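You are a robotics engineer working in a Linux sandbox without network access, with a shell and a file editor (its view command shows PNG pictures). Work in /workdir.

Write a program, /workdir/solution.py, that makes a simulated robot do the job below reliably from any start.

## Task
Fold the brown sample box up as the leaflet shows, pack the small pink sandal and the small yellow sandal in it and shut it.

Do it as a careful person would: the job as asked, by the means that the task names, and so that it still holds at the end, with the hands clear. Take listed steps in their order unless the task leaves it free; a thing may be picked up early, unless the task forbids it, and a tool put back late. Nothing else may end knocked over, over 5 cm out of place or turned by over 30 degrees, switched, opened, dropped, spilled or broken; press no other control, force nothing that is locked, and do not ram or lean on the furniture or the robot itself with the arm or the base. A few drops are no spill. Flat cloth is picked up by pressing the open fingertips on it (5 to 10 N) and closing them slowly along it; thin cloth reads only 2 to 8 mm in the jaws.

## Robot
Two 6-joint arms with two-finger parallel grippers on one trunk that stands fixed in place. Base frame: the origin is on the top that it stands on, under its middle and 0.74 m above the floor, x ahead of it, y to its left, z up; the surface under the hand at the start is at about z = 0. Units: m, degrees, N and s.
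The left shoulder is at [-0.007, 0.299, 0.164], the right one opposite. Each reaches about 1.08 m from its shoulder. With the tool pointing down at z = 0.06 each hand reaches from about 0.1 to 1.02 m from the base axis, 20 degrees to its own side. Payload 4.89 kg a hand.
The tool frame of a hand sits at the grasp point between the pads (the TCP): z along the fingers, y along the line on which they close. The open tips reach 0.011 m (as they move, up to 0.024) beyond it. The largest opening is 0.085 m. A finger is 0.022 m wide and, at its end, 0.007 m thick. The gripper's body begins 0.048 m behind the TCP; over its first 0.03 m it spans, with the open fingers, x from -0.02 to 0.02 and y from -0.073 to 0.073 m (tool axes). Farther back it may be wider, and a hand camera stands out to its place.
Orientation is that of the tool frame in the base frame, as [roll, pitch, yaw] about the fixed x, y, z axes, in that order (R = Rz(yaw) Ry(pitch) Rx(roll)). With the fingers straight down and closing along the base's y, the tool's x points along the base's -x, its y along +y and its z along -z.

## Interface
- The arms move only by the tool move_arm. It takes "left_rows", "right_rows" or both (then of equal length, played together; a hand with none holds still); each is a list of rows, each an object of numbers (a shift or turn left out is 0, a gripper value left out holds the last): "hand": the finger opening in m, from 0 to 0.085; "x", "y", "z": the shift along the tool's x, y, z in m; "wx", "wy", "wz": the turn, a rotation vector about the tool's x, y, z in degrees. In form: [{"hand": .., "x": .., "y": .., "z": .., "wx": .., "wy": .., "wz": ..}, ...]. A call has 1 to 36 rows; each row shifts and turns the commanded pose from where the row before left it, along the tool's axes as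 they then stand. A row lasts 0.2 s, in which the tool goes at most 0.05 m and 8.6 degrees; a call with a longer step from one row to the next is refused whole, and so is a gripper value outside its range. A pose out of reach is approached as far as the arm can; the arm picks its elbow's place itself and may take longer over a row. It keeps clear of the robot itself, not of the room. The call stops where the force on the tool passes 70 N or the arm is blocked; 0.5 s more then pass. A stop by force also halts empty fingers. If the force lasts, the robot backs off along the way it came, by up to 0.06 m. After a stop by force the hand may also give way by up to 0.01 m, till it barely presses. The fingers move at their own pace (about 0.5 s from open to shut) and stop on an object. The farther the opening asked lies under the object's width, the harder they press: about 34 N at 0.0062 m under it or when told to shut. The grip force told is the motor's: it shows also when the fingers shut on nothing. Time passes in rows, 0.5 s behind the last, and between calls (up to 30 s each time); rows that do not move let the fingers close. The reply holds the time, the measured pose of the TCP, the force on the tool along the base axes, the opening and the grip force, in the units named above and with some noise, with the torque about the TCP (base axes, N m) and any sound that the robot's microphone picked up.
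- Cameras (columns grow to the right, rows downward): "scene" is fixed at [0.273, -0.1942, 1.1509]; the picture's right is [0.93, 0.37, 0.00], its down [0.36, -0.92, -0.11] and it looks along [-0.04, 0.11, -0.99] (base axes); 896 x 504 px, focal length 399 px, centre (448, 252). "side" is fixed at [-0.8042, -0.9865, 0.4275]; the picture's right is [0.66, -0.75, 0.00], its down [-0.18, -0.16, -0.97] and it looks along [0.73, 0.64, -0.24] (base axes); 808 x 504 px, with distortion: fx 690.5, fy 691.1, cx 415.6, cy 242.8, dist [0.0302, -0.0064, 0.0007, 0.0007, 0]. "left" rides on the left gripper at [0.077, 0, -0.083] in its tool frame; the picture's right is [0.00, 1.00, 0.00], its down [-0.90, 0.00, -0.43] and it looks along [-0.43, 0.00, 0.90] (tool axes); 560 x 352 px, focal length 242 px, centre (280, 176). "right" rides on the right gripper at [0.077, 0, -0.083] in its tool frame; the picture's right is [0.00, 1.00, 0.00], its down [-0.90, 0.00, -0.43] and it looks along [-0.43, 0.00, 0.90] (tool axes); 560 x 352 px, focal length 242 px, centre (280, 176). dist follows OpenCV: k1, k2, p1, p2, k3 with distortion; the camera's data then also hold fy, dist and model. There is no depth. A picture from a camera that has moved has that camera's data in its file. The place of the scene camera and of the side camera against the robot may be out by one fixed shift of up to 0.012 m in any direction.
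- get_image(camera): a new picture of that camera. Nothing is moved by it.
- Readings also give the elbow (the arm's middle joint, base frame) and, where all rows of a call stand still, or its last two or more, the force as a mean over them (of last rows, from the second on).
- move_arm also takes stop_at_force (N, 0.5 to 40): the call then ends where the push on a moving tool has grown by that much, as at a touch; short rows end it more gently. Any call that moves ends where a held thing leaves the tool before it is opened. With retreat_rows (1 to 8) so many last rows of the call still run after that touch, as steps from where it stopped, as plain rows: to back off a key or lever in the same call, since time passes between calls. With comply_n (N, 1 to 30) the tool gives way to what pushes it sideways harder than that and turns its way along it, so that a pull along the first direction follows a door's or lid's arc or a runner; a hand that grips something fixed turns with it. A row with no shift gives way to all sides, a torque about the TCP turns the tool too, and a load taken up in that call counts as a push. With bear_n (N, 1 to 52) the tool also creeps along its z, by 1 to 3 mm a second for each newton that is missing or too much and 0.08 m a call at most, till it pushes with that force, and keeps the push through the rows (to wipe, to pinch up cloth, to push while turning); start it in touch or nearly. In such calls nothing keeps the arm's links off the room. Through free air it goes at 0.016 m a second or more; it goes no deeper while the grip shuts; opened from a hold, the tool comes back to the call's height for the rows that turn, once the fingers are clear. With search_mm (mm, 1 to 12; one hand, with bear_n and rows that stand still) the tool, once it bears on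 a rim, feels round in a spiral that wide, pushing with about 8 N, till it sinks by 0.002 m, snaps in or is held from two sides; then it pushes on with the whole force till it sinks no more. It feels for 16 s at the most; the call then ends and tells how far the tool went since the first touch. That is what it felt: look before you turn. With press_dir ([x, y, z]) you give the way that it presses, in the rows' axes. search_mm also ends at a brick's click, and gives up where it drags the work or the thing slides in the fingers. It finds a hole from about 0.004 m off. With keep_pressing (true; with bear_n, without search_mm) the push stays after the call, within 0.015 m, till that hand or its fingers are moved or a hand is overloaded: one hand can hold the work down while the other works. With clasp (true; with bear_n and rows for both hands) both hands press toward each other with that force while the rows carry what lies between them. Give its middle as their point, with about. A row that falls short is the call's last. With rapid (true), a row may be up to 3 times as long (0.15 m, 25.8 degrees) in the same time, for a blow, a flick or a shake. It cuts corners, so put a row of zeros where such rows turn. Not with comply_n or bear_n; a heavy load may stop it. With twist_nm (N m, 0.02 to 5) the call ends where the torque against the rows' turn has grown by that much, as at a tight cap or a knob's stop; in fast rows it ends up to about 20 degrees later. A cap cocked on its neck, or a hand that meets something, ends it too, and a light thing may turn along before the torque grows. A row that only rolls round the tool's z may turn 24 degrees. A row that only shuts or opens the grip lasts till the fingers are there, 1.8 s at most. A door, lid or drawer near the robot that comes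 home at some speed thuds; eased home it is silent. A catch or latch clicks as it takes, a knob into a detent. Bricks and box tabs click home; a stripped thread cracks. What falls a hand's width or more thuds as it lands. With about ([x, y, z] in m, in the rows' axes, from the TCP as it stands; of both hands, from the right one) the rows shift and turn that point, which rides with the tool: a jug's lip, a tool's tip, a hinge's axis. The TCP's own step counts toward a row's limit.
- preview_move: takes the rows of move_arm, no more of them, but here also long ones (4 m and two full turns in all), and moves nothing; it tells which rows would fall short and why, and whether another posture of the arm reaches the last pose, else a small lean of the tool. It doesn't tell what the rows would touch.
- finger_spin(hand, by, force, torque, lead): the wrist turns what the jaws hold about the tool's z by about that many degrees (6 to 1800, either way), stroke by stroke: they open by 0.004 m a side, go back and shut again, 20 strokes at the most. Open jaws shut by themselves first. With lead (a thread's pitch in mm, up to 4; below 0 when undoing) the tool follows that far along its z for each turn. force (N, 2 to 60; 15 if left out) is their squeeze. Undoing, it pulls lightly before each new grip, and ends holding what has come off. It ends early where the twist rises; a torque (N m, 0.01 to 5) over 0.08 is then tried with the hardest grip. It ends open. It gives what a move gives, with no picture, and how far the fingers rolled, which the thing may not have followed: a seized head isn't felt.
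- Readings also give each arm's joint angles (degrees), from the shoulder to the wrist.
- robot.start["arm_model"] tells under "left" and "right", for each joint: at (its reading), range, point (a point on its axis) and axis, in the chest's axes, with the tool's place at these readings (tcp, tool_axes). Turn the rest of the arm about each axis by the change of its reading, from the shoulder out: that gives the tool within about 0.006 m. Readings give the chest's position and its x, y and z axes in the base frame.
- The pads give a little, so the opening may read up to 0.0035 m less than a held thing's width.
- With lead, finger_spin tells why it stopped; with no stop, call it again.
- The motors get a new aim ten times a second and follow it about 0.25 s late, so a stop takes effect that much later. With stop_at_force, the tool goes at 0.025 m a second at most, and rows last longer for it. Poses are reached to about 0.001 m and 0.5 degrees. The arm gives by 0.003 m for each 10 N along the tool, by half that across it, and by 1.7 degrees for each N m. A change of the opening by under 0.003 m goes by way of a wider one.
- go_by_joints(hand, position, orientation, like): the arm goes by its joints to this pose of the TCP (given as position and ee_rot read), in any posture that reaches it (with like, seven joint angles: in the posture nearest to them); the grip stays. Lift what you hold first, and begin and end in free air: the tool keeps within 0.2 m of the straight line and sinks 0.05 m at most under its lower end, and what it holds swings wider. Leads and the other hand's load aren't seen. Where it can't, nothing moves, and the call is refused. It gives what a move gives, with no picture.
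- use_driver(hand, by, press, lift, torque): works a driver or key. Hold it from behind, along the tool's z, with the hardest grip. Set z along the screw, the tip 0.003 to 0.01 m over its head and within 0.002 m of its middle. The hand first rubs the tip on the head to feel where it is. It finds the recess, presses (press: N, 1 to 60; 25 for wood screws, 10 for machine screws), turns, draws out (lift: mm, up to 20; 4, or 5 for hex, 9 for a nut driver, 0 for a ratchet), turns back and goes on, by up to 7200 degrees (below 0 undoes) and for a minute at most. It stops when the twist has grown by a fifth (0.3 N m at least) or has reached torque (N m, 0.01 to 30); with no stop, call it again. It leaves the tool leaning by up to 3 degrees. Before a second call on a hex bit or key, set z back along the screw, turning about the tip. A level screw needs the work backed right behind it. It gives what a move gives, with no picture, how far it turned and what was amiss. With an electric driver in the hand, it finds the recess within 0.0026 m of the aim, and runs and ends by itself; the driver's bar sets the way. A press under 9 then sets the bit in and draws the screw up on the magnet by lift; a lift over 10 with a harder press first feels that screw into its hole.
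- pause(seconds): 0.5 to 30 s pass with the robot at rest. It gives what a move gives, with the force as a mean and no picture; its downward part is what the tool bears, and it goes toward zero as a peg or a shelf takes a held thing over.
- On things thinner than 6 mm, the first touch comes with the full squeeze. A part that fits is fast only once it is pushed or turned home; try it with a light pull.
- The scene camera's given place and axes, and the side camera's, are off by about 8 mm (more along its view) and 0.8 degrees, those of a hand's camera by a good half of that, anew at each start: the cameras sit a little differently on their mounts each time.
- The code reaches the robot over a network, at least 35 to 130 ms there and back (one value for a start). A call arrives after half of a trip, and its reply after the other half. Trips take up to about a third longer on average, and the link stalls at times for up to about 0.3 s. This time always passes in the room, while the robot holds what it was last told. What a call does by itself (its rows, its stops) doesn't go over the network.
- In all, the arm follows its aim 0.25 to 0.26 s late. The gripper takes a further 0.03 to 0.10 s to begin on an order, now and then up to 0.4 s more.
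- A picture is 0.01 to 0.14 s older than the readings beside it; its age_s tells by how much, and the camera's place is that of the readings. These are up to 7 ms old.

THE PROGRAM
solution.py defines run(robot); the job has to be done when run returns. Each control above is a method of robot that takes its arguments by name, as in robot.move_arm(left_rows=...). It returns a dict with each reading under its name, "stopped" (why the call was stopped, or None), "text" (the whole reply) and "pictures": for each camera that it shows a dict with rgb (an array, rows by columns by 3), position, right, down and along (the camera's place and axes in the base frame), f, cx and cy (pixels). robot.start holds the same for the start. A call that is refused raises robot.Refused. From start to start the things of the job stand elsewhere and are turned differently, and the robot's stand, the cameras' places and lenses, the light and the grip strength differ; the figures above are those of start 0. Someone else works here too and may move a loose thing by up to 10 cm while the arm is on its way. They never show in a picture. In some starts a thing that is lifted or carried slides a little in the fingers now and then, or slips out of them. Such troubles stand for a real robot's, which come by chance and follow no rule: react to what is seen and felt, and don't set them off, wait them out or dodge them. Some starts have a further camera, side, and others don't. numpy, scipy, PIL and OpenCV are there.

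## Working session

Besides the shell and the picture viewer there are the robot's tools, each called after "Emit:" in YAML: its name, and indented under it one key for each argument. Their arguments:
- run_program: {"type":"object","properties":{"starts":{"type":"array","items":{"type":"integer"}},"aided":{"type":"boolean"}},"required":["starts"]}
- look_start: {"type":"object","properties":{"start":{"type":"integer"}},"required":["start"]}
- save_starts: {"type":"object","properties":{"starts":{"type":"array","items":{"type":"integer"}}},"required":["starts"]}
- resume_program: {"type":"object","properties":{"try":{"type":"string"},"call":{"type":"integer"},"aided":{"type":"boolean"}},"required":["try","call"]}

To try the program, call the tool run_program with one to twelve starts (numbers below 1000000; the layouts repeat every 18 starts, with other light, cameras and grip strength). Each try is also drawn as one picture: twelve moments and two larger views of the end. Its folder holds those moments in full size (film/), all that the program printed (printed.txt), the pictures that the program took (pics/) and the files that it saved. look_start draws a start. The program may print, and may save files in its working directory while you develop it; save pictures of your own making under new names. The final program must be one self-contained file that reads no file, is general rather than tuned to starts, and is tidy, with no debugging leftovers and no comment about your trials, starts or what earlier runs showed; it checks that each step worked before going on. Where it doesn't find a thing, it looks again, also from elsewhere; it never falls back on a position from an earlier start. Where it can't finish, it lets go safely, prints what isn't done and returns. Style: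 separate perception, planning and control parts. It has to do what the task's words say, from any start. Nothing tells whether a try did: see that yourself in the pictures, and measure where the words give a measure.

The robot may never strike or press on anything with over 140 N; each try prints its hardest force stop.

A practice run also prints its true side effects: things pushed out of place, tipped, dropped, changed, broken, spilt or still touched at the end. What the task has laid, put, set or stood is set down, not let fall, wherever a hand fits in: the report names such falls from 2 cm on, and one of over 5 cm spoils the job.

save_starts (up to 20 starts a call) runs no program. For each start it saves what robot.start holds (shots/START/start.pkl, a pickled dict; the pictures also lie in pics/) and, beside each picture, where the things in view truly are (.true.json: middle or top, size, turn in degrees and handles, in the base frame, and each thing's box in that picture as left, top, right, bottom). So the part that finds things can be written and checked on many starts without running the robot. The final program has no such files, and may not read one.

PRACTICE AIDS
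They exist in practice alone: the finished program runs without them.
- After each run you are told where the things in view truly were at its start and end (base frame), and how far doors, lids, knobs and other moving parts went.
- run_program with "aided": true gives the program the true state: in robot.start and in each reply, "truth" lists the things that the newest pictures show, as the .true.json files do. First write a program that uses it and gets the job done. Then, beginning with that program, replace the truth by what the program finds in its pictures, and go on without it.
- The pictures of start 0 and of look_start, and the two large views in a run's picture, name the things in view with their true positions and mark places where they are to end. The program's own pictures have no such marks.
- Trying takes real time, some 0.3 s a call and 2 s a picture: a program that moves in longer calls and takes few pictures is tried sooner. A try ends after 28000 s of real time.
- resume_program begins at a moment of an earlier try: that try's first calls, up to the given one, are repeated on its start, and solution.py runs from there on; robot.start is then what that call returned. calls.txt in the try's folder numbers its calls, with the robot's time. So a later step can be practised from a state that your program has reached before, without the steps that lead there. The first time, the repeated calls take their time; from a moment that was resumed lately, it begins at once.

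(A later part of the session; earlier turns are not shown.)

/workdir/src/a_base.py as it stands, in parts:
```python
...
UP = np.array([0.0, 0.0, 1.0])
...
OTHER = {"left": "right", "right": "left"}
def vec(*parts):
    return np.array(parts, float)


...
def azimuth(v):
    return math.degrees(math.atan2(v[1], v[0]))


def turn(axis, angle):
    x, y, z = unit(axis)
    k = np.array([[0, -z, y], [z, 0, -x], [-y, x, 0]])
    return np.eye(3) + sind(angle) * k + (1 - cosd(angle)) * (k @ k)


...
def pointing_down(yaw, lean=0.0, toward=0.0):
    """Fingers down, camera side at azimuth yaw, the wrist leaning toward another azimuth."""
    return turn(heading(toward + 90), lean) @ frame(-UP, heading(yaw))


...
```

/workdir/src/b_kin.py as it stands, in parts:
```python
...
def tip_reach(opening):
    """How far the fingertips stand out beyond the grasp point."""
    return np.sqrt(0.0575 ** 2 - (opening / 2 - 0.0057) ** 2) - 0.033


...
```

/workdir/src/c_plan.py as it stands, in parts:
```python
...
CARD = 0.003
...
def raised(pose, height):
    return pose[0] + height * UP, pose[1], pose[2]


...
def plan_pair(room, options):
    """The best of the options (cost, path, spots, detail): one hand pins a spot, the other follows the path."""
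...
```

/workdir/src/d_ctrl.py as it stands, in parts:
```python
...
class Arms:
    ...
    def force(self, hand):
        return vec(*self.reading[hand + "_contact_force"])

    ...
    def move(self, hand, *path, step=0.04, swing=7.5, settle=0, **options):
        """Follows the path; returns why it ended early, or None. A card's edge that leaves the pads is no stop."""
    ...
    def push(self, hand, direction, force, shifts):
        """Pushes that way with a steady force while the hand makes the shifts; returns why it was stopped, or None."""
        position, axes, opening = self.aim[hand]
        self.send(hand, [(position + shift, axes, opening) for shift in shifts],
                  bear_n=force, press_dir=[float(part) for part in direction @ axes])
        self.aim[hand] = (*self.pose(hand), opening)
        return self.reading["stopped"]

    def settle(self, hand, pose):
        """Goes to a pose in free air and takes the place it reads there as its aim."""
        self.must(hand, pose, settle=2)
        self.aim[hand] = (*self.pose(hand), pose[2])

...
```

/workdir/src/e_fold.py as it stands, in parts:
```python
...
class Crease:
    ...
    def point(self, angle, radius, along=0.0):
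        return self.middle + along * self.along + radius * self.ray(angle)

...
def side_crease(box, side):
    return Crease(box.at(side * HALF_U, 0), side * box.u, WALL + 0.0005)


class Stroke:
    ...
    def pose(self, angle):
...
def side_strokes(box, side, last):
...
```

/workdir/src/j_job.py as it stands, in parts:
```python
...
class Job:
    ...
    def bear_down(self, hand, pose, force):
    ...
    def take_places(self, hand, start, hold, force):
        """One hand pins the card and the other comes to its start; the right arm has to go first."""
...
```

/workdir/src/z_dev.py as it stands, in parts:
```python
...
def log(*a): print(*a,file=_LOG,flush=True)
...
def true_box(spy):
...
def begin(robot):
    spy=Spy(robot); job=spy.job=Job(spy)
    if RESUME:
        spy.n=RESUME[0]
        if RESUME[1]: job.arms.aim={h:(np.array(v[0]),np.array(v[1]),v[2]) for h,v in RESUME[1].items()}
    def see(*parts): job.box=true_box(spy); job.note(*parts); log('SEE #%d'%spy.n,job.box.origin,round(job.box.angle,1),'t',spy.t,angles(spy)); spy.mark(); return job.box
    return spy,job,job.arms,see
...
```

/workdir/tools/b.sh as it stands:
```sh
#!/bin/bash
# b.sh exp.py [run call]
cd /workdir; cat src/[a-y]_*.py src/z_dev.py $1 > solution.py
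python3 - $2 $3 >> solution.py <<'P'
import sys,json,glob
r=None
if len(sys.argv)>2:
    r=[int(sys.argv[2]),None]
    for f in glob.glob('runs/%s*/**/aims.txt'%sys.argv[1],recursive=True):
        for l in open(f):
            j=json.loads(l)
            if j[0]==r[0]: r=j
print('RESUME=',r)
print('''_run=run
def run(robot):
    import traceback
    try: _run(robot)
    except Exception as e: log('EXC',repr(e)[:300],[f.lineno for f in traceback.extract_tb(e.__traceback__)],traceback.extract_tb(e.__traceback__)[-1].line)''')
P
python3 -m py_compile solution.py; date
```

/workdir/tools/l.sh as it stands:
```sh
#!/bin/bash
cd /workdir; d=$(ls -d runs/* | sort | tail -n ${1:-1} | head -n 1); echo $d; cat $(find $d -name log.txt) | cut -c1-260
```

Emit:
resume_program:
  try: "044_start0"
  call: 114
  aided: true

```text
start 0: the program ran to its end; ended at 336 s after 43 calls; force stops 1, the hardest at 70 N; side effects: none; picture: runs/045_start0/film.png
truly, at the start (base frame, m): brown sample box middle [0.153, -0.208, 0.002], turned -178.0 degrees; small pink sandal middle [0.058, 0.243, 0.015], turned 25.0 degrees; brown sample box inside top [0.153, -0.21, 0.003], turned -178.0 degrees; small yellow sandal middle [0.193, 0.066, 0.015], turned -149.0 degrees; box leaflet middle [0.609, -0.33, 0.133], turned -93.0 degrees; grey t-shirt middle [0.43, -0.019, 0.047]; folded teal t-shirt middle [0.467, -0.724, 0.029], turned -89.0 degrees; folded teal t-shirt middle [0.484, -0.719, 0.009], turned -91.0 degrees; brown sample box left lid wing middle [0.28, -0.434, 0.002], turned to 0.0 degrees (shut 90.0, open 0.0); jewel stud middle [0.438, 0.234, 0.022], turned 0.0 degrees; brown sample box left back ear middle [0.287, -0.317, 0.002], turned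 to 0.0 degrees (shut 90.0, open 0.0); low glitter strap middle [0.524, 0.302, 0.025], turned 0.0 degrees; tall silver strap middle [0.47, 0.302, 0.034], turned 0.0 degrees; brown sample box left front ear middle [0.28, -0.092, 0.002], turned to -0.0 degrees (shut 90.0, open 0.0)
truly, at the end (base frame, m): brown sample box middle [0.188, -0.148, 0.002], turned -149.0 degrees; small pink sandal middle [0.058, 0.243, 0.015], turned 25.0 degrees; brown sample box inside top [0.189, -0.15, 0.003], turned -149.0 degrees; small yellow sandal middle [0.103, 0.168, 0.015], turned -169.0 degrees; brown sample box left back ear middle [0.299, -0.187, 0.032], turned to 76.0 degrees (shut 90.0, open 0.0); brown sample box left front ear middle [0.205, -0.026, 0.032], turned to 64.4 degrees (shut 90.0, open 0.0); brown sample box back wall middle [0.248, -0.248, 0.002], turned to 0.1 degrees (shut 90.0, open 0.0); brown sample box front wall middle [0.129, -0.049, 0.002], turned to 0.5 degrees (shut 90.0, open 0.0); brown sample box wall top middle [0.112, -0.021, 0.002], turned to -0.8 degrees (shut 90.0, open 0.0); brown sample box left side middle [0.277, -0.095, 0.031], turned to 86.1 degrees (shut 90.0, open 0.0); brown sample box inner wall middle [0.096, 0.006, 0.002], turned to -0.1 degrees (shut 90.0, open 0.0); brown sample box right back ear middle [0.134, -0.312, 0.003], turned to 1.1 degrees (shut 90.0, open 0.0); brown sample box right side middle [0.076, -0.216, 0.002], turned to 1.2 degrees (shut 90.0, open 0.0); brown sample box lid middle [0.305, -0.342, 0.002], turned to -0.2 degrees (shut 90.0, open 0.0); brown sample box right front ear middle [0.018, -0.119, 0.002], turned to 0.5 degrees (shut 90.0, open 0.0); brown sample box left lid wing middle [0.409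, -0.284, 0.002], turned to 0.4 degrees (shut 90.0, open 0.0)
truly, parts that move: brown sample box left lid wing turns from 90 (shut) to 0 (open) degrees: 0 at the start, 0 to 0.4 on the way, 0.4 at the end; brown sample box left back ear turns from 90 (shut) to 0 (open) degrees: 0 at the start, -39 to 141.9 on the way, 76 at the end; brown sample box left front ear turns from 90 (shut) to 0 (open) degrees: -0 at the start, -43.7 to 118.4 on the way, 64.4 at the end; brown sample box front wall turns from 90 (shut) to 0 (open) degrees: 0.6 at the start, -0.7 to 0.9 on the way, 0.5 at the end; brown sample box wall top turns from 90 (shut) to 0 (open) degrees: 0 at the start, -0.8 to 12.4 on the way, -0.8 at the end; brown sample box inner wall turns from 90 (shut) to 0 (open) degrees: 0 at the start, -0.7 to 15.3 on the way, -0.1 at the end; brown sample box right front ear turns from 90 (shut) to 0 (open) degrees: 0.6 at the start, 0.5 to 0.6 on the way, 0.5 at the end; brown sample box right side turns from 90 (shut) to 0 (open) degrees: 0 at the start, 0 to 1.2 on the way, 1.2 at the end
```

```bash
cd /workdir; tools/l.sh
```

```text
runs/045_start0
SEE #114 [ 0.186 -0.147  0.   ] 31.1 t 0 lbe=76 lfe=64 rbe=1 rs=1
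ground #122 l aim [ 20. 219.  23.] err [1.3 0.5 1.3] F [ 0.1 -0.9  2.6] w 0.0 box [0. 0. 1.] 0  lbe=76 lfe=64 ls=86 rbe=1 rs=1
push #123 l aim [ 21. 213.  24.] err [0. 0. 0.] F [-0.6  8.3  6. ] w 0.0 box [0. 0. 1.] 0  lbe=76 lfe=64 ls=86 rbe=1 rs=1
40 #124 l aim [ 21. 192.  57.] err [ 0.1 -2.4 -0.8] F [ 0.6 -0.4  0. ] w 0.0 box [ 1. -3.  1.] 0  fw=1 lbe=76 lfe=64 ls=86 rbe=1 rs=1
ground #127 l aim [ 20. 219.  23.] err [-1.3  1.   1.4] F [ 1.1 -0.2 -0.1] w 0.0 box [ 1. -3.  1.] 0  fw=1 lbe=76 lfe=64 ls=86 rbe=1 rs=1
push #128 l aim [ 19. 210.  24.] err [0. 0. 0.] F [2.2 7.5 3.5] w 0.0 box [ 1. -3.  1.] 0  lbe=76 lfe=64 ls=86 rbe=1 rs=1
40 #129 l aim [ 19. 187.  57.] err [ 0.7 -1.8 -0.5] F [-0.9 -0.6 -1.4] w 0.0 box [ 1. -4.  1.] 0  fw=1 lbe=76 lfe=64 ls=86 rbe=1 rs=1
ground #132 l aim [ 20. 219.  23.] err [-0.6 -1.1  1.2] F [0.1 0.1 0.4] w 0.0 box [ 1. -4.  1.] 0  fw=1 lbe=76 lfe=64 ls=86 rbe=1 rs=1
push #133 l aim [ 20. 208.  24.] err [0. 0. 0.] F [1.7 8.3 2.6] w 0.0 box [ 2. -3.  1.] 0  lbe=76 lfe=64 ls=86 rbe=1 rs=1
40 #134 l aim [ 20. 185.  57.] err [-0.8 -1.7  0. ] F [ 0.9 -0.6  0.1] w 0.0 box [ 2. -5.  1.] 0  fw=1 lbe=76 lfe=64 ls=86 rbe=1 rs=1
ground #137 l aim [ 20. 219.  23.] err [ 0.1 -1.   1.1] F [-0.  -1.   3.5] w 0.0 box [ 2. -4.  1.] 0  fw=1 lbe=76 lfe=64 ls=86 rbe=1 rs=1
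push #138 l aim [ 20. 209.  24.] err [0. 0. 0.] F [1.6 5.8 4.4] w 0.0 box [ 2. -4.  1.] 0  fw=1 lbe=76 lfe=64 ls=86 rbe=1 rs=1
40 #139 l aim [ 20. 184.  57.] err [ 0.5 13.6 -6.2] F [ 1.  42.  -1.6] w 0.0 box [ 2. -5.  1.] 0  iw=15 lbe=76 lfe=64 ls=86 rbe=1 rs=1 wt=12
hold #140 r aim [  2. -57.  11.] err [ 0.9 -1.9 14.3] F [ -6.  -12.8  42.3] w 0.0 box [ 2. -5.  1.] 0  lbe=76 lfe=64 ls=86 rbe=1 rs=1 wt=-1
95 #140 l aim [ 20. 181.  66.] err [ 0.4 -1.2 -1. ] F [ 0.   1.2 -0.5] w 0.0 box [ 2. -5.  1.] 0  lbe=76 lfe=64 ls=86 rbe=1 rs=1 wt=-1
rise #141 l aim [ 20. 151.  61.] err [ 0.6 -0.8 -1.4] F [ 0.1 -0.4 -0.6] w 0.0 box [ 2. -5.  1.] 0  lbe=76 lfe=64 ls=86 rbe=1 rs=1 wt=-1
rise #142 l aim [ 20. 141.  79.] err [ 1.6 -1.4 -0.3] F [ 0.2 -0.1  1. ] w 0.0 box [ 2. -5.  1.] 0  lbe=76 lfe=64 ls=86 rbe=1 rs=1 wt=-1
rise #143 l aim [ 20. 118.  96.] err [-0.7 -1.5 -2.5] F [-0.1 -1.3 -0.5] w 0.0 box [ 2. -4.  1.] 0  lbe=76 lfe=64 ls=86 rbe=1 rs=1 wt=-1
rise #144 l aim [ 20.  87. 102.] err [ 0.2 -1.  -1.3] F [ 0.4 -0.3  0.1] w 0.0 box [ 2. -4.  1.] 0  lbe=76 lfe=64 ls=86 rbe=1 rs=1 wt=-1
rise #145 l aim [20. 62. 97.] err [-0.3 -1.3 -0.3] F [-0.3 -0.5 -0.8] w 0.0 box [ 2. -4.  1.] 0  lbe=76 lfe=64 ls=86 rbe=1 rs=1 wt=-1
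rise #146 l aim [20. 54. 93.] err [ 0.2 -1.8  0.9] F [-0.   1.5  0.2] w 0.0 box [ 2. -4.  1.] 0  lbe=76 lfe=64 ls=86 rbe=1 rs=1 wt=-1
roll #147 l aim [20. 66. 92.] err [ 0.2 -1.  -0.6] F [0.5 0.4 0.4] w 28.2 box [ 2. -4.  1.] 0  lbe=76 lfe=64 ls=86 rbe=1 rs=1 wt=-1
roll #148 l aim [20. 84. 86.] err [ 1.  -1.2 -0.8] F [-0.6  0.6 -1.3] w 62.9 box [ 2. -4.  1.] 0  lbe=76 lfe=64 ls=86 rbe=1 rs=1 wt=-1
roll #149 l aim [20. 84. 72.] err [ 0.3 -1.  -1.6] F [0.1 1.  0.2] w 62.9 box [ 2. -4.  1.] 0  lbe=76 lfe=64 ls=86 rbe=1 rs=1 wt=-1
roll #150 l aim [20. 71. 73.] err [ 1.1 -2.  -1.1] F [-0.1  0.4 -0.5] w 38.0 box [ 2. -4.  1.] 0  lbe=76 lfe=64 ls=86 rbe=1 rs=1 wt=-1
roll #151 l aim [20. 72. 64.] err [ 1.3 -2.1 -1.6] F [-0.3  0.4 -0.2] w 32.1 box [ 2. -4.  1.] 0  lbe=76 lfe=64 ls=86 rbe=1 rs=1 wt=-1
roll #152 l aim [20. 76. 54.] err [ 0.9 -0.6 -0.1] F [0.4 0.5 0.4] w 25.1 box [ 2. -4.  1.] 0  lbe=76 lfe=64 ls=86 rbe=1 rs=1 wt=-1
roll #153 l aim [20. 80. 49.] err [ 1.8 -0.6  0.6] F [-0.  -0.2  0. ] w 16.0 box [ 2. -4.  1.] 0  lbe=76 lfe=64 ls=86 rbe=1 rs=1 wt=-1
squeeze #154 l aim [20. 80. 49.] err [ 1.8 -0.6  0.7] F [-0.1  0.2 -0.4] w 4.0 box [ 2. -4.  1.] 0  lbe=76 lfe=64 ls=86 rbe=1 rs=1 wt=-1
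open #155 l aim [20. 80. 49.] err [ 1.8 -0.6  0.7] F [ 0.5  0.6 -0.1] w 29.8 box [ 2. -4.  1.] 0  lbe=76 lfe=64 ls=86 rbe=1 rs=1 wt=-1
SEE #157 [ 0.188 -0.148  0.   ] 31.1 t 335.6 lbe=76 lfe=64 ls=86 rbe=1 rs=1 wt=-1
```

```bash
cd /workdir; ls old; wc -l old/* exp/*; for f in exp/x5.py exp/x6.py exp/x7.py exp/x10.py; do echo "== $f"; cut -c1-220 $f | head -40; done
```

```text
dev.py
e1.py
ear_pair.py
ear_trick.py
kin.py
lib0.py
lib1.py
src_ctx4
     37 old/dev.py
     30 old/e1.py
     37 old/ear_pair.py
     19 old/ear_trick.py
     49 old/kin.py
     56 old/lib0.py
     80 old/lib1.py
      0 old/src_ctx4
     29 exp/fw.py
      5 exp/x1.py
     14 exp/x10.py
      8 exp/x11.py
      3 exp/x12.py
     33 exp/x2.py
     40 exp/x3.py
     10 exp/x4.py
     15 exp/x5.py
     29 exp/x6.py
     21 exp/x7.py
      9 exp/x8.py
      6 exp/x9.py
    530 total
== exp/x5.py
QUIET=True
def run(robot):
    spy,job,a,see=begin(robot); box=see()
    def trial(h,x,y,yaw,n=5,depth=0.0012):
        R=pointing_down(yaw); q=tip_pose(vec(x,y,0.005),R); a.rest(OTHER[h]); a.travel(h,raised(q,0.08)); out=[]
        for i in range(n):
            a.settle(h,q); lo=raised(q,-0.005-depth)
            r=a.move(h,lo,(lo[0]+0.015*R[:,1],R,0.0),step=0.007)
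            out.append('STOP' if r else '%.1f/%.0f'%(a.pose(h)[0][2]*1000,a.force(h)[2]))
            a.move(h,raised(a.aim[h],0.005))
        a.must(h,raised(q,0.08)); log(h,x,y,yaw,depth,out,time.time()%10000)
    if box.origin[1]<-0.21:
        trial('right',0.03,-0.12,-78); trial('right',0.03,-0.12,-78,depth=0.0003); trial('right',0.03,-0.12,-90); trial('right',0.42,-0.33,-78)
    else:
        trial('left',0.03,-0.12,100); trial('left',0.03,-0.12,-78); trial('left',0.42,-0.33,100); trial('right',-0.03,-0.14,-78)
== exp/x6.py
QUIET=False
def run(robot):
    spy,job,a,see=begin(robot); box=see()
    for h in HANDS: a.must(h,raised(a.aim[h],0.08))
    cr=side_crease(box,-1)
    hand, along, yaw, lean, hold = plan_stroke(job.room, cr, (-.07,),(.13,.175),150)[1]
    start=stroke_start(cr,along,yaw); a.rest('left'); a.travel(hand,raised(start,0.09)); job.press('left',hold,42)
    R=start[1]
    def trial(z,N,top=12,n=2):
        out=[]
        for i in range(n):
            cr=side_crease(true_box(spy),-1)
            P=lambda r,h:tip_pose(cr.point(0,cr.reach+0.007+r,along)+(h-CARD/2)*UP,R)
            a.settle(hand,P(0.004,0.004))
            a.move(hand,P(0.004,z),step=0.007)
            z1=a.pose(hand)[0][2]-P(0,0)[0][2]
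            o=dict(bear_n=N,press_dir=list(map(float,R.T@-cr.out)))
            s=a.aim[hand]; t0=spy.t
            r,_=a.send(hand,[s]*4,**o); a.aim[hand]=(*a.pose(hand),0.0)
            F=a.force(hand); p=a.pose(hand)[0]
            msg='%s z%.1f>%.1f d%.1f F%.0f/%.0f t%.1f'%(r and r[:12],z1*1000,(p[2]-P(0,0)[0][2])*1000,(p-P(0,0)[0])@cr.out*1000,F@cr.out,F[2],spy.t-t0)
            s=a.aim[hand]; t0=spy.t
            r,_=a.send(hand,[(s[0]+cr.point(k,0.058)-cr.point(0,0.058)-0.001*k/top*UP,R,0.0) for k in steps(0,top,2.5)],**o); a.aim[hand]=(*a.pose(hand),0.0)
            F=a.force(hand); p=a.pose(hand)[0]
            msg+=' | %s z%.1f d%.1f F%.0f/%.1f rs%.1f t%.1f H%.0f'%(r and r[:12],(p[2]-P(0,0)[0][2])*1000,(p-P(0,0)[0])@cr.out*1000,F@cr.out,F[2],spy.T['right side']['now'],spy.t-t0,a.force('left')[2])
            a.move(hand,P(0.012,p[2]-P(0,0)[0][2]))
            x=spy.T['box']; log(z,N,msg,(box.local(x['centre'])*1000).round(0),spy.T['right side']['now'])
            if a.force('left')[2]<25: a.move('left',raised(hold,-0.013),step=0.005)
    trial(0,8); trial(0,11); trial(0,14); trial(0.0005,11); trial(0,17); trial(0,11,40,1)
== exp/x7.py
QUIET=False
def run(robot):
    spy,job,a,see=begin(robot); box=see()
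    for h in HANDS: a.must(h,raised(a.aim[h],0.08))
    cr=side_crease(box,-1)
    hand, along, yaw, lean, hold = plan_stroke(job.room, cr, (-.07,),(.13,.175),150)[1]
    log(hand,along,yaw,lean)
    start=stroke_start(cr,along,yaw); a.rest('left'); a.travel(hand,raised(start,0.09)); job.press('left',hold,40)
    assert job.lift_edge(hand,cr,start,0)
    P=lambda k,al=along:stroke_pose(cr,k,al,yaw,lean)
    S=lambda t:show(job,hand,box,t)
    a.must(hand,*[P(k) for k in steps(42,135,7)]); S('135')
    a.must(hand,*[P(k) for k in steps(135,60,12)]); S('rel')
    a.must(hand,*[P(k) for k in steps(60,135,12)]); S('135'); spy.pause(seconds=8); S('held')
    a.must(hand,*[P(k) for k in steps(135,60,12)]); S('rel')
    a.must(hand,*[P(k,np.interp(k,(60,140),(along,-0.055))) for k in steps(60,150,12)]); S('150')
    for k in (158,166,174,182,190):
        r=a.move(hand,P(k,-0.055),step=0.004); S(k)
        if r or spy.T['right side']['now']>168: break
    a.must(hand,*[P(k,-0.055) for k in steps(170,70,12)]); S('rel')
    a.must(hand,raised(a.aim[hand],0.06)); S('free'); a.must('left',backed(hold,0.08)); see()
== exp/x10.py
def run(robot):
    spy,job,a,see=begin(robot); box=see()
    hand,hold,st=plan_pair(job.room,side_strokes(box,1,174))[1]
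    job.take_places(hand,raised(st.start,0.09),hold,40); cr=st.crease
    S=lambda t:log(t,(box.local(a.pose(hand)[0])*1000).round(1),(a.force(hand)@np.column_stack([box.u,box.v,UP])).round(1),spy.t,a.reading['stopped'] or '')
    for depth,F,n in ((0.8,10,6),(0.8,10,6),(0.8,10,6),(0.8,6,6),(0.8,6,6),(1.5,10,6),(1.5,10,6),(0.0,10,6),(0.8,0,0),(0.8,0,0)):
        log('--',depth,F)
        a.settle(hand,raised(st.start,0.004)); S('set')
        a.move(hand,raised(st.start,-depth/1000),step=0.005); S('down')
        if F: a.push(hand,-cr.out,F,[vec(0,0,0)]*n); S('push')
        else:
            p=a.aim[hand]; a.move(hand,(p[0]-0.012*cr.out,p[1],0.0),step=0.002,stop_at_force=5); S('touch')
        a.move(hand,raised(st.start,max(a.aim[hand][0][2]-st.start[0][2],0.006)))
    see()wc: old/src_ctx4: Is a directory
```

```bash
cd /workdir; cat > exp/x13.py <<'E'
QUIET=True
def run(robot):
    spy,job,a,see=begin(robot); box=see()
    hand,hold,st=plan_pair(job.room,side_strokes(box,1,174))[1]
    job.take_places(hand,raised(st.start,0.09),hold,40)
    def trial(name,yaw,tilt,opening,F,rise,extra=0.0,trace=False):
        cr=side_crease(true_box(spy),1)
        R=turn(cr.along,tilt)@pointing_down(azimuth(cr.out)+yaw)
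        # corners of the pad tips in tool frame
        t=tip_reach(opening); C=np.array([(x,s*(opening/2+y),t) for x in(-.011,.011) for s in(1,-1) for y in(0,0.0075)])@R.T
        low=C[:,2].min()
        K=C if opening==0 else C[(C@cr.out)>C.mean(0)@cr.out]
        lead=(K@cr.out).min()
        P=lambda r,h:(cr.point(0,cr.reach+r-lead,st.along)+(h-CARD/2-low)*UP,R,opening)
        S=lambda:'d%.1f z%.1f F%.0f/%.1f a%.1f|'%((a.pose(hand)[0]-P(0,0)[0])@cr.out*1000,(a.pose(hand)[0]-P(0,0)[0])[2]*1000,a.force(hand)@cr.out,a.force(hand)[2],spy.T['left side']['now'])
        a.settle(hand,P(0.005,0.008)); msg=''
        if a.move(hand,P(0.005,0.002),P(0.005,-0.001),step=0.005): msg+='STOP'
        msg+=S()
        r=a.push(hand,-cr.out,F,[vec(0,0,0)]*7); msg+=S()
        p=a.aim[hand]
        if trace: a.move(hand,p); msg+=S()
        path=[(p[0]+h*UP-(extra*(1 if h>0 else 1)+h*h/2/0.058)*cr.out,R,opening) for h in rise]
        if trace:
            for q in path: a.move(hand,q); msg+=S()
        else: a.move(hand,*path); msg+=S()
        a.move(hand,P(0.006,0.013))
        if a.force(OTHER[hand])[2]<25: job.bear_down(OTHER[hand],hold,40)
        log(name,msg,'rest %.1f'%spy.T['left side']['now'])
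    y=90 if st.axes[:,0]@st.crease.along>0 else -90
    fine=(0,0.001,0.002,0.003,0.005,0.008,0.012)
    for i in range(2): trial('A trace',y,0,0.0,10,fine,0.0,True)
    for i in range(2): trial('A trace+2',y,0,0.0,10,fine,0.002,True)
    for i in range(2): trial('B4 trace+2',y,4,0.0,10,fine,0.002,True)
    for i in range(2): trial('C8 trace+2',y,8,0.03,10,fine,0.002,True)
    see()
E
tools/b.sh exp/x13.py 038 9
```

```text
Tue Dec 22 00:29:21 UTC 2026
```

Emit:
resume_program:
  try: "038_start0"
  call: 9
  aided: true

```text
start 0: the program ran to its end; ended at 126 s after 101 calls; force stops 0; side effects: sample box is still touched; picture: runs/046_start0/film.png
truly, at the start (base frame, m): brown sample box middle [0.153, -0.208, 0.002], turned -178.0 degrees; small pink sandal middle [0.058, 0.243, 0.015], turned 25.0 degrees; brown sample box inside top [0.153, -0.21, 0.003], turned -178.0 degrees; small yellow sandal middle [0.193, 0.066, 0.015], turned -149.0 degrees; box leaflet middle [0.609, -0.33, 0.133], turned -93.0 degrees; grey t-shirt middle [0.43, -0.019, 0.047]; folded teal t-shirt middle [0.467, -0.724, 0.029], turned -89.0 degrees; folded teal t-shirt middle [0.484, -0.719, 0.009], turned -91.0 degrees; brown sample box left lid wing middle [0.28, -0.434, 0.002], turned to 0.0 degrees (shut 90.0, open 0.0); jewel stud middle [0.438, 0.234, 0.022], turned 0.0 degrees; brown sample box left back ear middle [0.287, -0.317, 0.002], turned to 0.0 degrees (shut 90.0, open 0.0); low glitter strap middle [0.524, 0.302, 0.025], turned 0.0 degrees; tall silver strap middle [0.47, 0.302, 0.034], turned 0.0 degrees; brown sample box left front ear middle [0.28, -0.092, 0.002], turned to -0.0 degrees (shut 90.0, open 0.0)
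truly, at the end (base frame, m): brown sample box middle [0.153, -0.21, 0.002], turned -178.0 degrees; small pink sandal middle [0.058, 0.243, 0.015], turned 25.0 degrees; brown sample box inside top [0.153, -0.211, 0.003], turned -178.0 degrees; small yellow sandal middle [0.103, 0.168, 0.015], turned -169.0 degrees; brown sample box left side middle [0.284, -0.206, 0.002], turned to -0.0 degrees (shut 90.0, open 0.0); brown sample box front wall middle [0.15, -0.094, 0.002], turned to 0.1 degrees (shut 90.0, open 0.0); brown sample box left front ear middle [0.28, -0.093, 0.002], turned to 0.2 degrees (shut 90.0, open 0.0); brown sample box right side middle [0.023, -0.214, 0.002], turned to 0.1 degrees (shut 90.0, open 0.0); brown sample box right front ear middle [0.019, -0.101, 0.002], turned to 0.0 degrees (shut 90.0, open 0.0); brown sample box wall top middle [0.149, -0.062, 0.002], turned to -0.0 degrees (shut 90.0, open 0.0); brown sample box inner wall middle [0.148, -0.03, 0.002], turned to -0.0 degrees (shut 90.0, open 0.0); brown sample box back wall middle [0.157, -0.325, 0.002], turned to 0.0 degrees (shut 90.0, open 0.0); brown sample box right back ear middle [0.026, -0.326, 0.002], turned to 0.0 degrees (shut 90.0, open 0.0); grey t-shirt middle [0.43, -0.019, 0.047]; brown sample box left lid wing middle [0.28, -0.436, 0.002], turned to -0.0 degrees (shut 90.0, open 0.0); brown sample box lid middle [0.16, -0.436, 0.002], turned to -0.0 degrees (shut 90.0, open 0.0)
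truly, parts that move: brown sample box left lid wing turns from 90 (shut) to 0 (open) degrees: 0 at the start, 0 to 0 on the way, -0 at the end; brown sample box left back ear turns from 90 (shut) to 0 (open) degrees: 0 at the start, 0 to 0.1 on the way, 0.1 at the end; brown sample box left front ear turns from 90 (shut) to 0 (open) degrees: -0 at the start, -0 to 0.2 on the way, 0.2 at the end; brown sample box inner wall turns from 90 (shut) to 0 (open) degrees: -0 at the start, -0 to -0 on the way, -0 at the end; brown sample box wall top turns from 90 (shut) to 0 (open) degrees: -0 at the start, -0 to -0 on the way, -0 at the end; brown sample box front wall turns from 90 (shut) to 0 (open) degrees: -0 at the start, -0 to 0.1 on the way, 0.1 at the end; brown sample box right front ear turns from 90 (shut) to 0 (open) degrees: -0 at the start, -0 to -0 on the way, 0 at the end; brown sample box right side turns from 90 (shut) to 0 (open) degrees: 0 at the start, 0 to 0.1 on the way, 0.1 at the end
```

```bash
cd /workdir; cat $(ls -d runs/* | tail -1)/log.txt
```

```text
SEE #9 [ 0.153 -0.208  0.   ] 1.9 t 0 
A trace d7.2 z0.6 F0/-0.5 a0.0|d-7.6 z2.7 F2/4.6 a-0.0|d-7.6 z2.7 F1/2.9 a-0.0|d-7.6 z2.7 F1/4.8 a-0.0|d-7.6 z2.4 F1/2.6 a-0.0|d-8.6 z2.7 F1/2.7 a-0.0|d-8.4 z3.2 F-1/-0.5 a-0.0|d-8.2 z4.9 F0/0.3 a-0.0|d-7.6 z8.1 F0/-0.3 a-0.0|d-9.0 z13.0 F1/0.2 a0.0| rest 0.0
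A trace d4.8 z-0.5 F-2/3.9 a0.0|d-3.4 z-0.1 F8/1.6 a0.0|d-3.4 z-0.1 F6/1.0 a0.0|d-3.1 z-0.2 F8/0.8 a0.1|d-3.4 z1.5 F8/0.1 a1.6|d-3.6 z2.2 F9/-0.2 a2.6|d-3.6 z3.0 F9/-0.5 a3.3|d-3.5 z4.6 F8/-1.3 a5.0|d-3.8 z7.1 F8/-0.1 a7.4|d-4.7 z10.4 F8/-1.5 a10.8| rest -0.0
A trace+2 d3.9 z-0.1 F0/-0.2 a0.0|d-3.1 z0.5 F9/0.5 a0.4|d-3.1 z0.5 F9/0.4 a0.4|d-3.6 z0.9 F12/-0.6 a0.8|d-3.5 z2.2 F13/-0.7 a2.1|d-4.0 z2.5 F15/0.0 a2.6|d-3.9 z4.1 F13/0.4 a4.1|d-3.9 z5.6 F13/0.6 a5.7|d-4.4 z8.4 F13/-1.1 a8.3|d-5.5 z12.5 F14/0.3 a12.6| rest 0.0
A trace+2 d5.0 z0.3 F1/0.1 a0.0|d-3.2 z0.5 F9/-1.0 a0.5|d-3.2 z0.5 F9/-0.7 a0.5|d-6.1 z2.3 F3/6.6 a-0.0|d-7.7 z2.5 F2/2.9 a-0.0|d-7.6 z2.5 F-0/0.5 a-0.0|d-7.4 z2.5 F-0/0.8 a-0.0|d-7.5 z4.4 F-2/-1.0 a-0.0|d-8.6 z7.9 F0/-0.4 a-0.0|d-9.3 z11.6 F-1/0.6 a-0.0| rest -0.0
B4 trace+2 d4.2 z0.9 F-0/-0.1 a0.0|d-10.3 z2.0 F0/3.1 a-0.0|d-10.3 z1.9 F0/4.0 a-0.0|d-11.2 z2.1 F3/5.3 a-0.0|d-11.2 z2.1 F2/4.7 a-0.0|d-12.4 z2.3 F-0/0.1 a-0.0|d-12.9 z3.9 F-0/0.1 a-0.0|d-12.9 z5.8 F-1/-0.4 a-0.0|d-13.9 z8.9 F1/-0.4 a-0.0|d-13.7 z13.5 F0/0.0 a-0.0| rest 0.0
B4 trace+2 d5.9 z-0.6 F-1/2.1 a0.0|d-4.3 z0.2 F3/7.6 a-0.0|d-4.4 z1.0 F1/5.4 a-0.0|d-6.2 z1.5 F4/7.3 a-0.0|d-6.8 z1.9 F4/6.7 a-0.0|d-6.8 z2.0 F1/4.1 a-0.0|d-6.8 z2.0 F1/3.6 a-0.0|d-8.1 z3.2 F-1/0.2 a-0.0|d-8.1 z6.4 F0/-0.1 a-0.0|d-8.9 z10.5 F-0/-0.2 a-0.0| rest -0.0
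C8 trace+2 d5.5 z-0.1 F-0/0.3 a0.0|d-7.2 z1.7 F2/5.0 a-0.0|d-7.2 z1.7 F4/4.7 a-0.0|d-9.0 z1.9 F3/5.0 a-0.0|d-9.0 z1.9 F3/5.8 a-0.0|d-11.1 z2.3 F1/1.9 a-0.0|d-11.3 z3.5 F0/-0.1 a-0.0|d-11.2 z5.3 F0/0.4 a-0.0|d-11.3 z8.1 F-1/0.5 a-0.0|d-11.6 z12.3 F0/-0.5 a-0.0| rest 0.0
C8 trace+2 d4.7 z-0.5 F1/4.5 a0.0|d-1.9 z-0.7 F9/-0.5 a-0.0|d-1.9 z-0.7 F9/0.6 a-0.0|d-2.3 z-0.5 F12/1.0 a0.1|d-2.5 z0.3 F14/-0.1 a0.6|d-2.6 z1.5 F11/0.1 a2.0|d-2.6 z1.5 F11/-0.3 a2.0|d-2.9 z4.2 F13/-0.9 a4.6|d-3.5 z7.2 F14/0.2 a7.9|d-4.3 z11.5 F12/-0.9 a12.1| rest -0.0
SEE #110 [ 0.153 -0.21   0.   ] 1.9 t 125.7 
```

```bash
cd /workdir; cat > exp/x13.py <<'E'
QUIET=True
def run(robot):
    spy,job,a,see=begin(robot); box=see()
    hand,hold,st=plan_pair(job.room,side_strokes(box,1,174))[1]
    job.take_places(hand,raised(st.start,0.09),hold,45)
    def trial(name,yaw,tilt,opening,down):
        cr=side_crease(true_box(spy),1)
        R=turn(cr.along,tilt)@pointing_down(azimuth(cr.out)+yaw)
        t=tip_reach(opening); C=np.array([(x,s*(opening/2+y),t) for x in(-.011,.011) for s in(1,-1) for y in(0,0.0065)])@R.T
        low=C[:,2].min()
        K=C if opening==0 else C[(C@cr.out)>C.mean(0)@cr.out]
        lead=(K@cr.out).min()
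        P=lambda r,h:(cr.point(0,cr.reach+r-lead,st.along)+(h-CARD/2-low)*UP,R,opening)
        S=lambda:'d%.1f z%.1f F%.0f/%.0f|'%((a.pose(hand)[0]-P(0,0)[0])@cr.out*1000,(a.pose(hand)[0]-P(0,0)[0])[2]*1000,a.force(hand)@cr.out,a.force(hand)[2])
        a.move(hand,P(0.003,0.008),swing=8.4); a.aim[hand]=(*a.pose(hand),opening); msg=''
        if a.move(hand,P(0.003,0.002),P(0.003,-down),step=0.005): msg+='STOP'
        msg+=S()
        for r in np.arange(-0.003,-0.0125,-0.0015):
            z=a.pose(hand)[0][2]
            a.move(hand,P(r,-down),step=0.002); msg+=S()
            if a.pose(hand)[0][2]>P(0,0.0014)[0][2]: break
        a.move(hand,P(0.003,0.006),step=0.007)
        if a.force(OTHER[hand])[2]<25: job.bear_down(OTHER[hand],hold,45)
        log(name,msg)
    y=90 if st.axes[:,0]@st.crease.along>0 else -90
    for i in range(2): trial('A0 1',y,0,0.0,0.001)
    for i in range(2): trial('A0 3',y,0,0.0,0.003)
    for i in range(2): trial('A-5 2',y,-5,0.0,0.002)
    for i in range(2): trial('D0 2',0,0,0.0,0.002)
    for i in range(2): trial('D-5 2',0,-5,0.0,0.002)
    see()
E
tools/b.sh exp/x13.py 038 9
```

```text
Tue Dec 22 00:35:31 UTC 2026
```

Emit:
resume_program:
  try: "038_start0"
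  call: 9
  aided: true

```text
start 0: the program ran to its end; ended at 120 s after 96 calls; force stops 0; side effects: sample box is still touched; picture: runs/047_start0/film.png
truly, at the start (base frame, m): brown sample box middle [0.153, -0.208, 0.002], turned -178.0 degrees; small pink sandal middle [0.058, 0.243, 0.015], turned 25.0 degrees; brown sample box inside top [0.153, -0.21, 0.003], turned -178.0 degrees; small yellow sandal middle [0.193, 0.066, 0.015], turned -149.0 degrees; box leaflet middle [0.609, -0.33, 0.133], turned -93.0 degrees; grey t-shirt middle [0.43, -0.019, 0.047]; folded teal t-shirt middle [0.467, -0.724, 0.029], turned -89.0 degrees; folded teal t-shirt middle [0.484, -0.719, 0.009], turned -91.0 degrees; brown sample box left lid wing middle [0.28, -0.434, 0.002], turned to 0.0 degrees (shut 90.0, open 0.0); jewel stud middle [0.438, 0.234, 0.022], turned 0.0 degrees; brown sample box left back ear middle [0.287, -0.317, 0.002], turned to 0.0 degrees (shut 90.0, open 0.0); low glitter strap middle [0.524, 0.302, 0.025], turned 0.0 degrees; tall silver strap middle [0.47, 0.302, 0.034], turned 0.0 degrees; brown sample box left front ear middle [0.28, -0.092, 0.002], turned to -0.0 degrees (shut 90.0, open 0.0)
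truly, at the end (base frame, m): brown sample box middle [0.151, -0.209, 0.002], turned -178.0 degrees; small pink sandal middle [0.058, 0.243, 0.015], turned 25.0 degrees; brown sample box inside top [0.151, -0.211, 0.003], turned -178.0 degrees; small yellow sandal middle [0.103, 0.168, 0.015], turned -169.0 degrees; brown sample box left side middle [0.281, -0.205, 0.002], turned to 0.9 degrees (shut 90.0, open 0.0); brown sample box front wall middle [0.147, -0.094, 0.002], turned to 0.1 degrees (shut 90.0, open 0.0); brown sample box left front ear middle [0.277, -0.092, 0.002], turned to 0.0 degrees (shut 90.0, open 0.0); brown sample box right side middle [0.02, -0.214, 0.002], turned to 0.1 degrees (shut 90.0, open 0.0); brown sample box right front ear middle [0.016, -0.101, 0.002], turned to 0.0 degrees (shut 90.0, open 0.0); brown sample box wall top middle [0.146, -0.061, 0.002], turned to -0.0 degrees (shut 90.0, open 0.0); brown sample box inner wall middle [0.145, -0.029, 0.002], turned to -0.0 degrees (shut 90.0, open 0.0); brown sample box left back ear middle [0.285, -0.317, 0.002], turned to 0.0 degrees (shut 90.0, open 0.0); brown sample box back wall middle [0.155, -0.325, 0.002], turned to 0.0 degrees (shut 90.0, open 0.0); brown sample box right back ear middle [0.024, -0.326, 0.002], turned to 0.0 degrees (shut 90.0, open 0.0); grey t-shirt middle [0.43, -0.019, 0.047]; brown sample box left lid wing middle [0.278, -0.435, 0.002], turned to -0.0 degrees (shut 90.0, open 0.0)
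truly, parts that move: brown sample box left lid wing turns from 90 (shut) to 0 (open) degrees: 0 at the start, 0 to 0 on the way, -0 at the end; brown sample box left back ear turns from 90 (shut) to 0 (open) degrees: 0 at the start, 0 to 0 on the way, 0 at the end; brown sample box left front ear turns from 90 (shut) to 0 (open) degrees: -0 at the start, -0 to -0 on the way, 0 at the end; brown sample box inner wall turns from 90 (shut) to 0 (open) degrees: -0 at the start, -0 to -0 on the way, -0 at the end; brown sample box wall top turns from 90 (shut) to 0 (open) degrees: -0 at the start, -0 to -0 on the way, -0 at the end; brown sample box front wall turns from 90 (shut) to 0 (open) degrees: -0 at the start, -0 to 0.1 on the way, 0.1 at the end; brown sample box right front ear turns from 90 (shut) to 0 (open) degrees: -0 at the start, -0 to -0 on the way, 0 at the end; brown sample box right side turns from 90 (shut) to 0 (open) degrees: 0 at the start, 0 to 0.1 on the way, 0.1 at the end
```

```bash
cd /workdir; cat $(ls -d runs/* | tail -1)/log.txt
```

```text
SEE #9 [ 0.153 -0.208  0.   ] 1.9 t 0 
A0 1 d4.5 z0.3 F1/-1|d-1.2 z1.0 F-0/1|d-2.1 z2.2 F2/2|
A0 1 d2.4 z-0.3 F-1/1|d-1.0 z-0.4 F3/2|d-1.5 z0.1 F7/0|d-2.2 z0.1 F9/-0|d-2.6 z0.3 F12/0|d-3.0 z1.0 F14/-1|d-3.6 z2.4 F18/-0|
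A0 3 d2.5 z-0.3 F-3/7|d-1.5 z-0.2 F7/4|d-1.9 z-0.2 F10/3|d-2.0 z-0.2 F11/4|d-2.9 z-0.2 F16/1|d-3.4 z-0.2 F19/3|d-3.7 z-0.2 F20/4|d-4.6 z-0.3 F26/2|
A0 3 d4.4 z-0.3 F-2/9|d-1.0 z-0.2 F3/6|d-1.6 z-0.2 F6/5|d-2.3 z-0.1 F10/4|d-2.7 z-0.1 F12/3|d-3.1 z-0.4 F15/1|d-3.5 z-0.5 F20/4|d-4.1 z-0.2 F23/3|
A-5 2 d3.5 z-0.7 F-2/7|d-0.4 z-0.6 F5/8|d-1.2 z-0.7 F5/5|d-1.7 z-0.7 F10/3|d-2.4 z-0.5 F13/3|d-2.8 z-0.6 F17/4|d-3.4 z-0.6 F19/3|d-3.9 z-0.5 F22/2|
A-5 2 d3.3 z-0.5 F-0/3|d-1.2 z-0.7 F4/3|d-2.0 z-0.7 F8/1|d-2.3 z-0.8 F11/2|d-2.7 z-0.1 F14/-0|d-3.4 z0.6 F18/-0|d-3.9 z0.8 F21/-0|d-4.5 z1.7 F25/1|
D0 2 d2.4 z-0.2 F-1/6|d-0.9 z-0.3 F5/2|d-1.2 z-0.2 F11/0|d-1.4 z0.2 F16/-0|d-1.7 z0.4 F18/1|d-1.8 z0.5 F23/-0|d-2.0 z0.5 F25/1|d-2.6 z1.1 F26/2|
D0 2 d3.4 z-0.2 F-1/2|d-0.8 z-0.4 F10/1|d-0.9 z-0.4 F12/-1|d-0.9 z0.9 F15/-0|d-1.1 z1.4 F18/-0|d-1.2 z0.7 F22/0|d-1.6 z1.5 F27/0|
D-5 2 d3.0 z-0.4 F-1/7|d-0.5 z-0.4 F4/5|d-0.6 z-0.4 F8/4|d-0.9 z-0.3 F11/4|d-1.0 z-0.4 F18/2|d-1.3 z0.0 F23/1|d-1.7 z0.4 F27/1|d-2.4 z0.8 F30/2|
D-5 2 d3.6 z-0.4 F-2/6|d-0.5 z-0.1 F10/1|d-0.8 z0.4 F15/2|d-0.9 z0.4 F18/1|d-1.2 z1.1 F26/1|d-1.4 z2.4 F29/2|
SEE #105 [ 0.151 -0.209  0.   ] 1.9 t 120.2 ls=1
```

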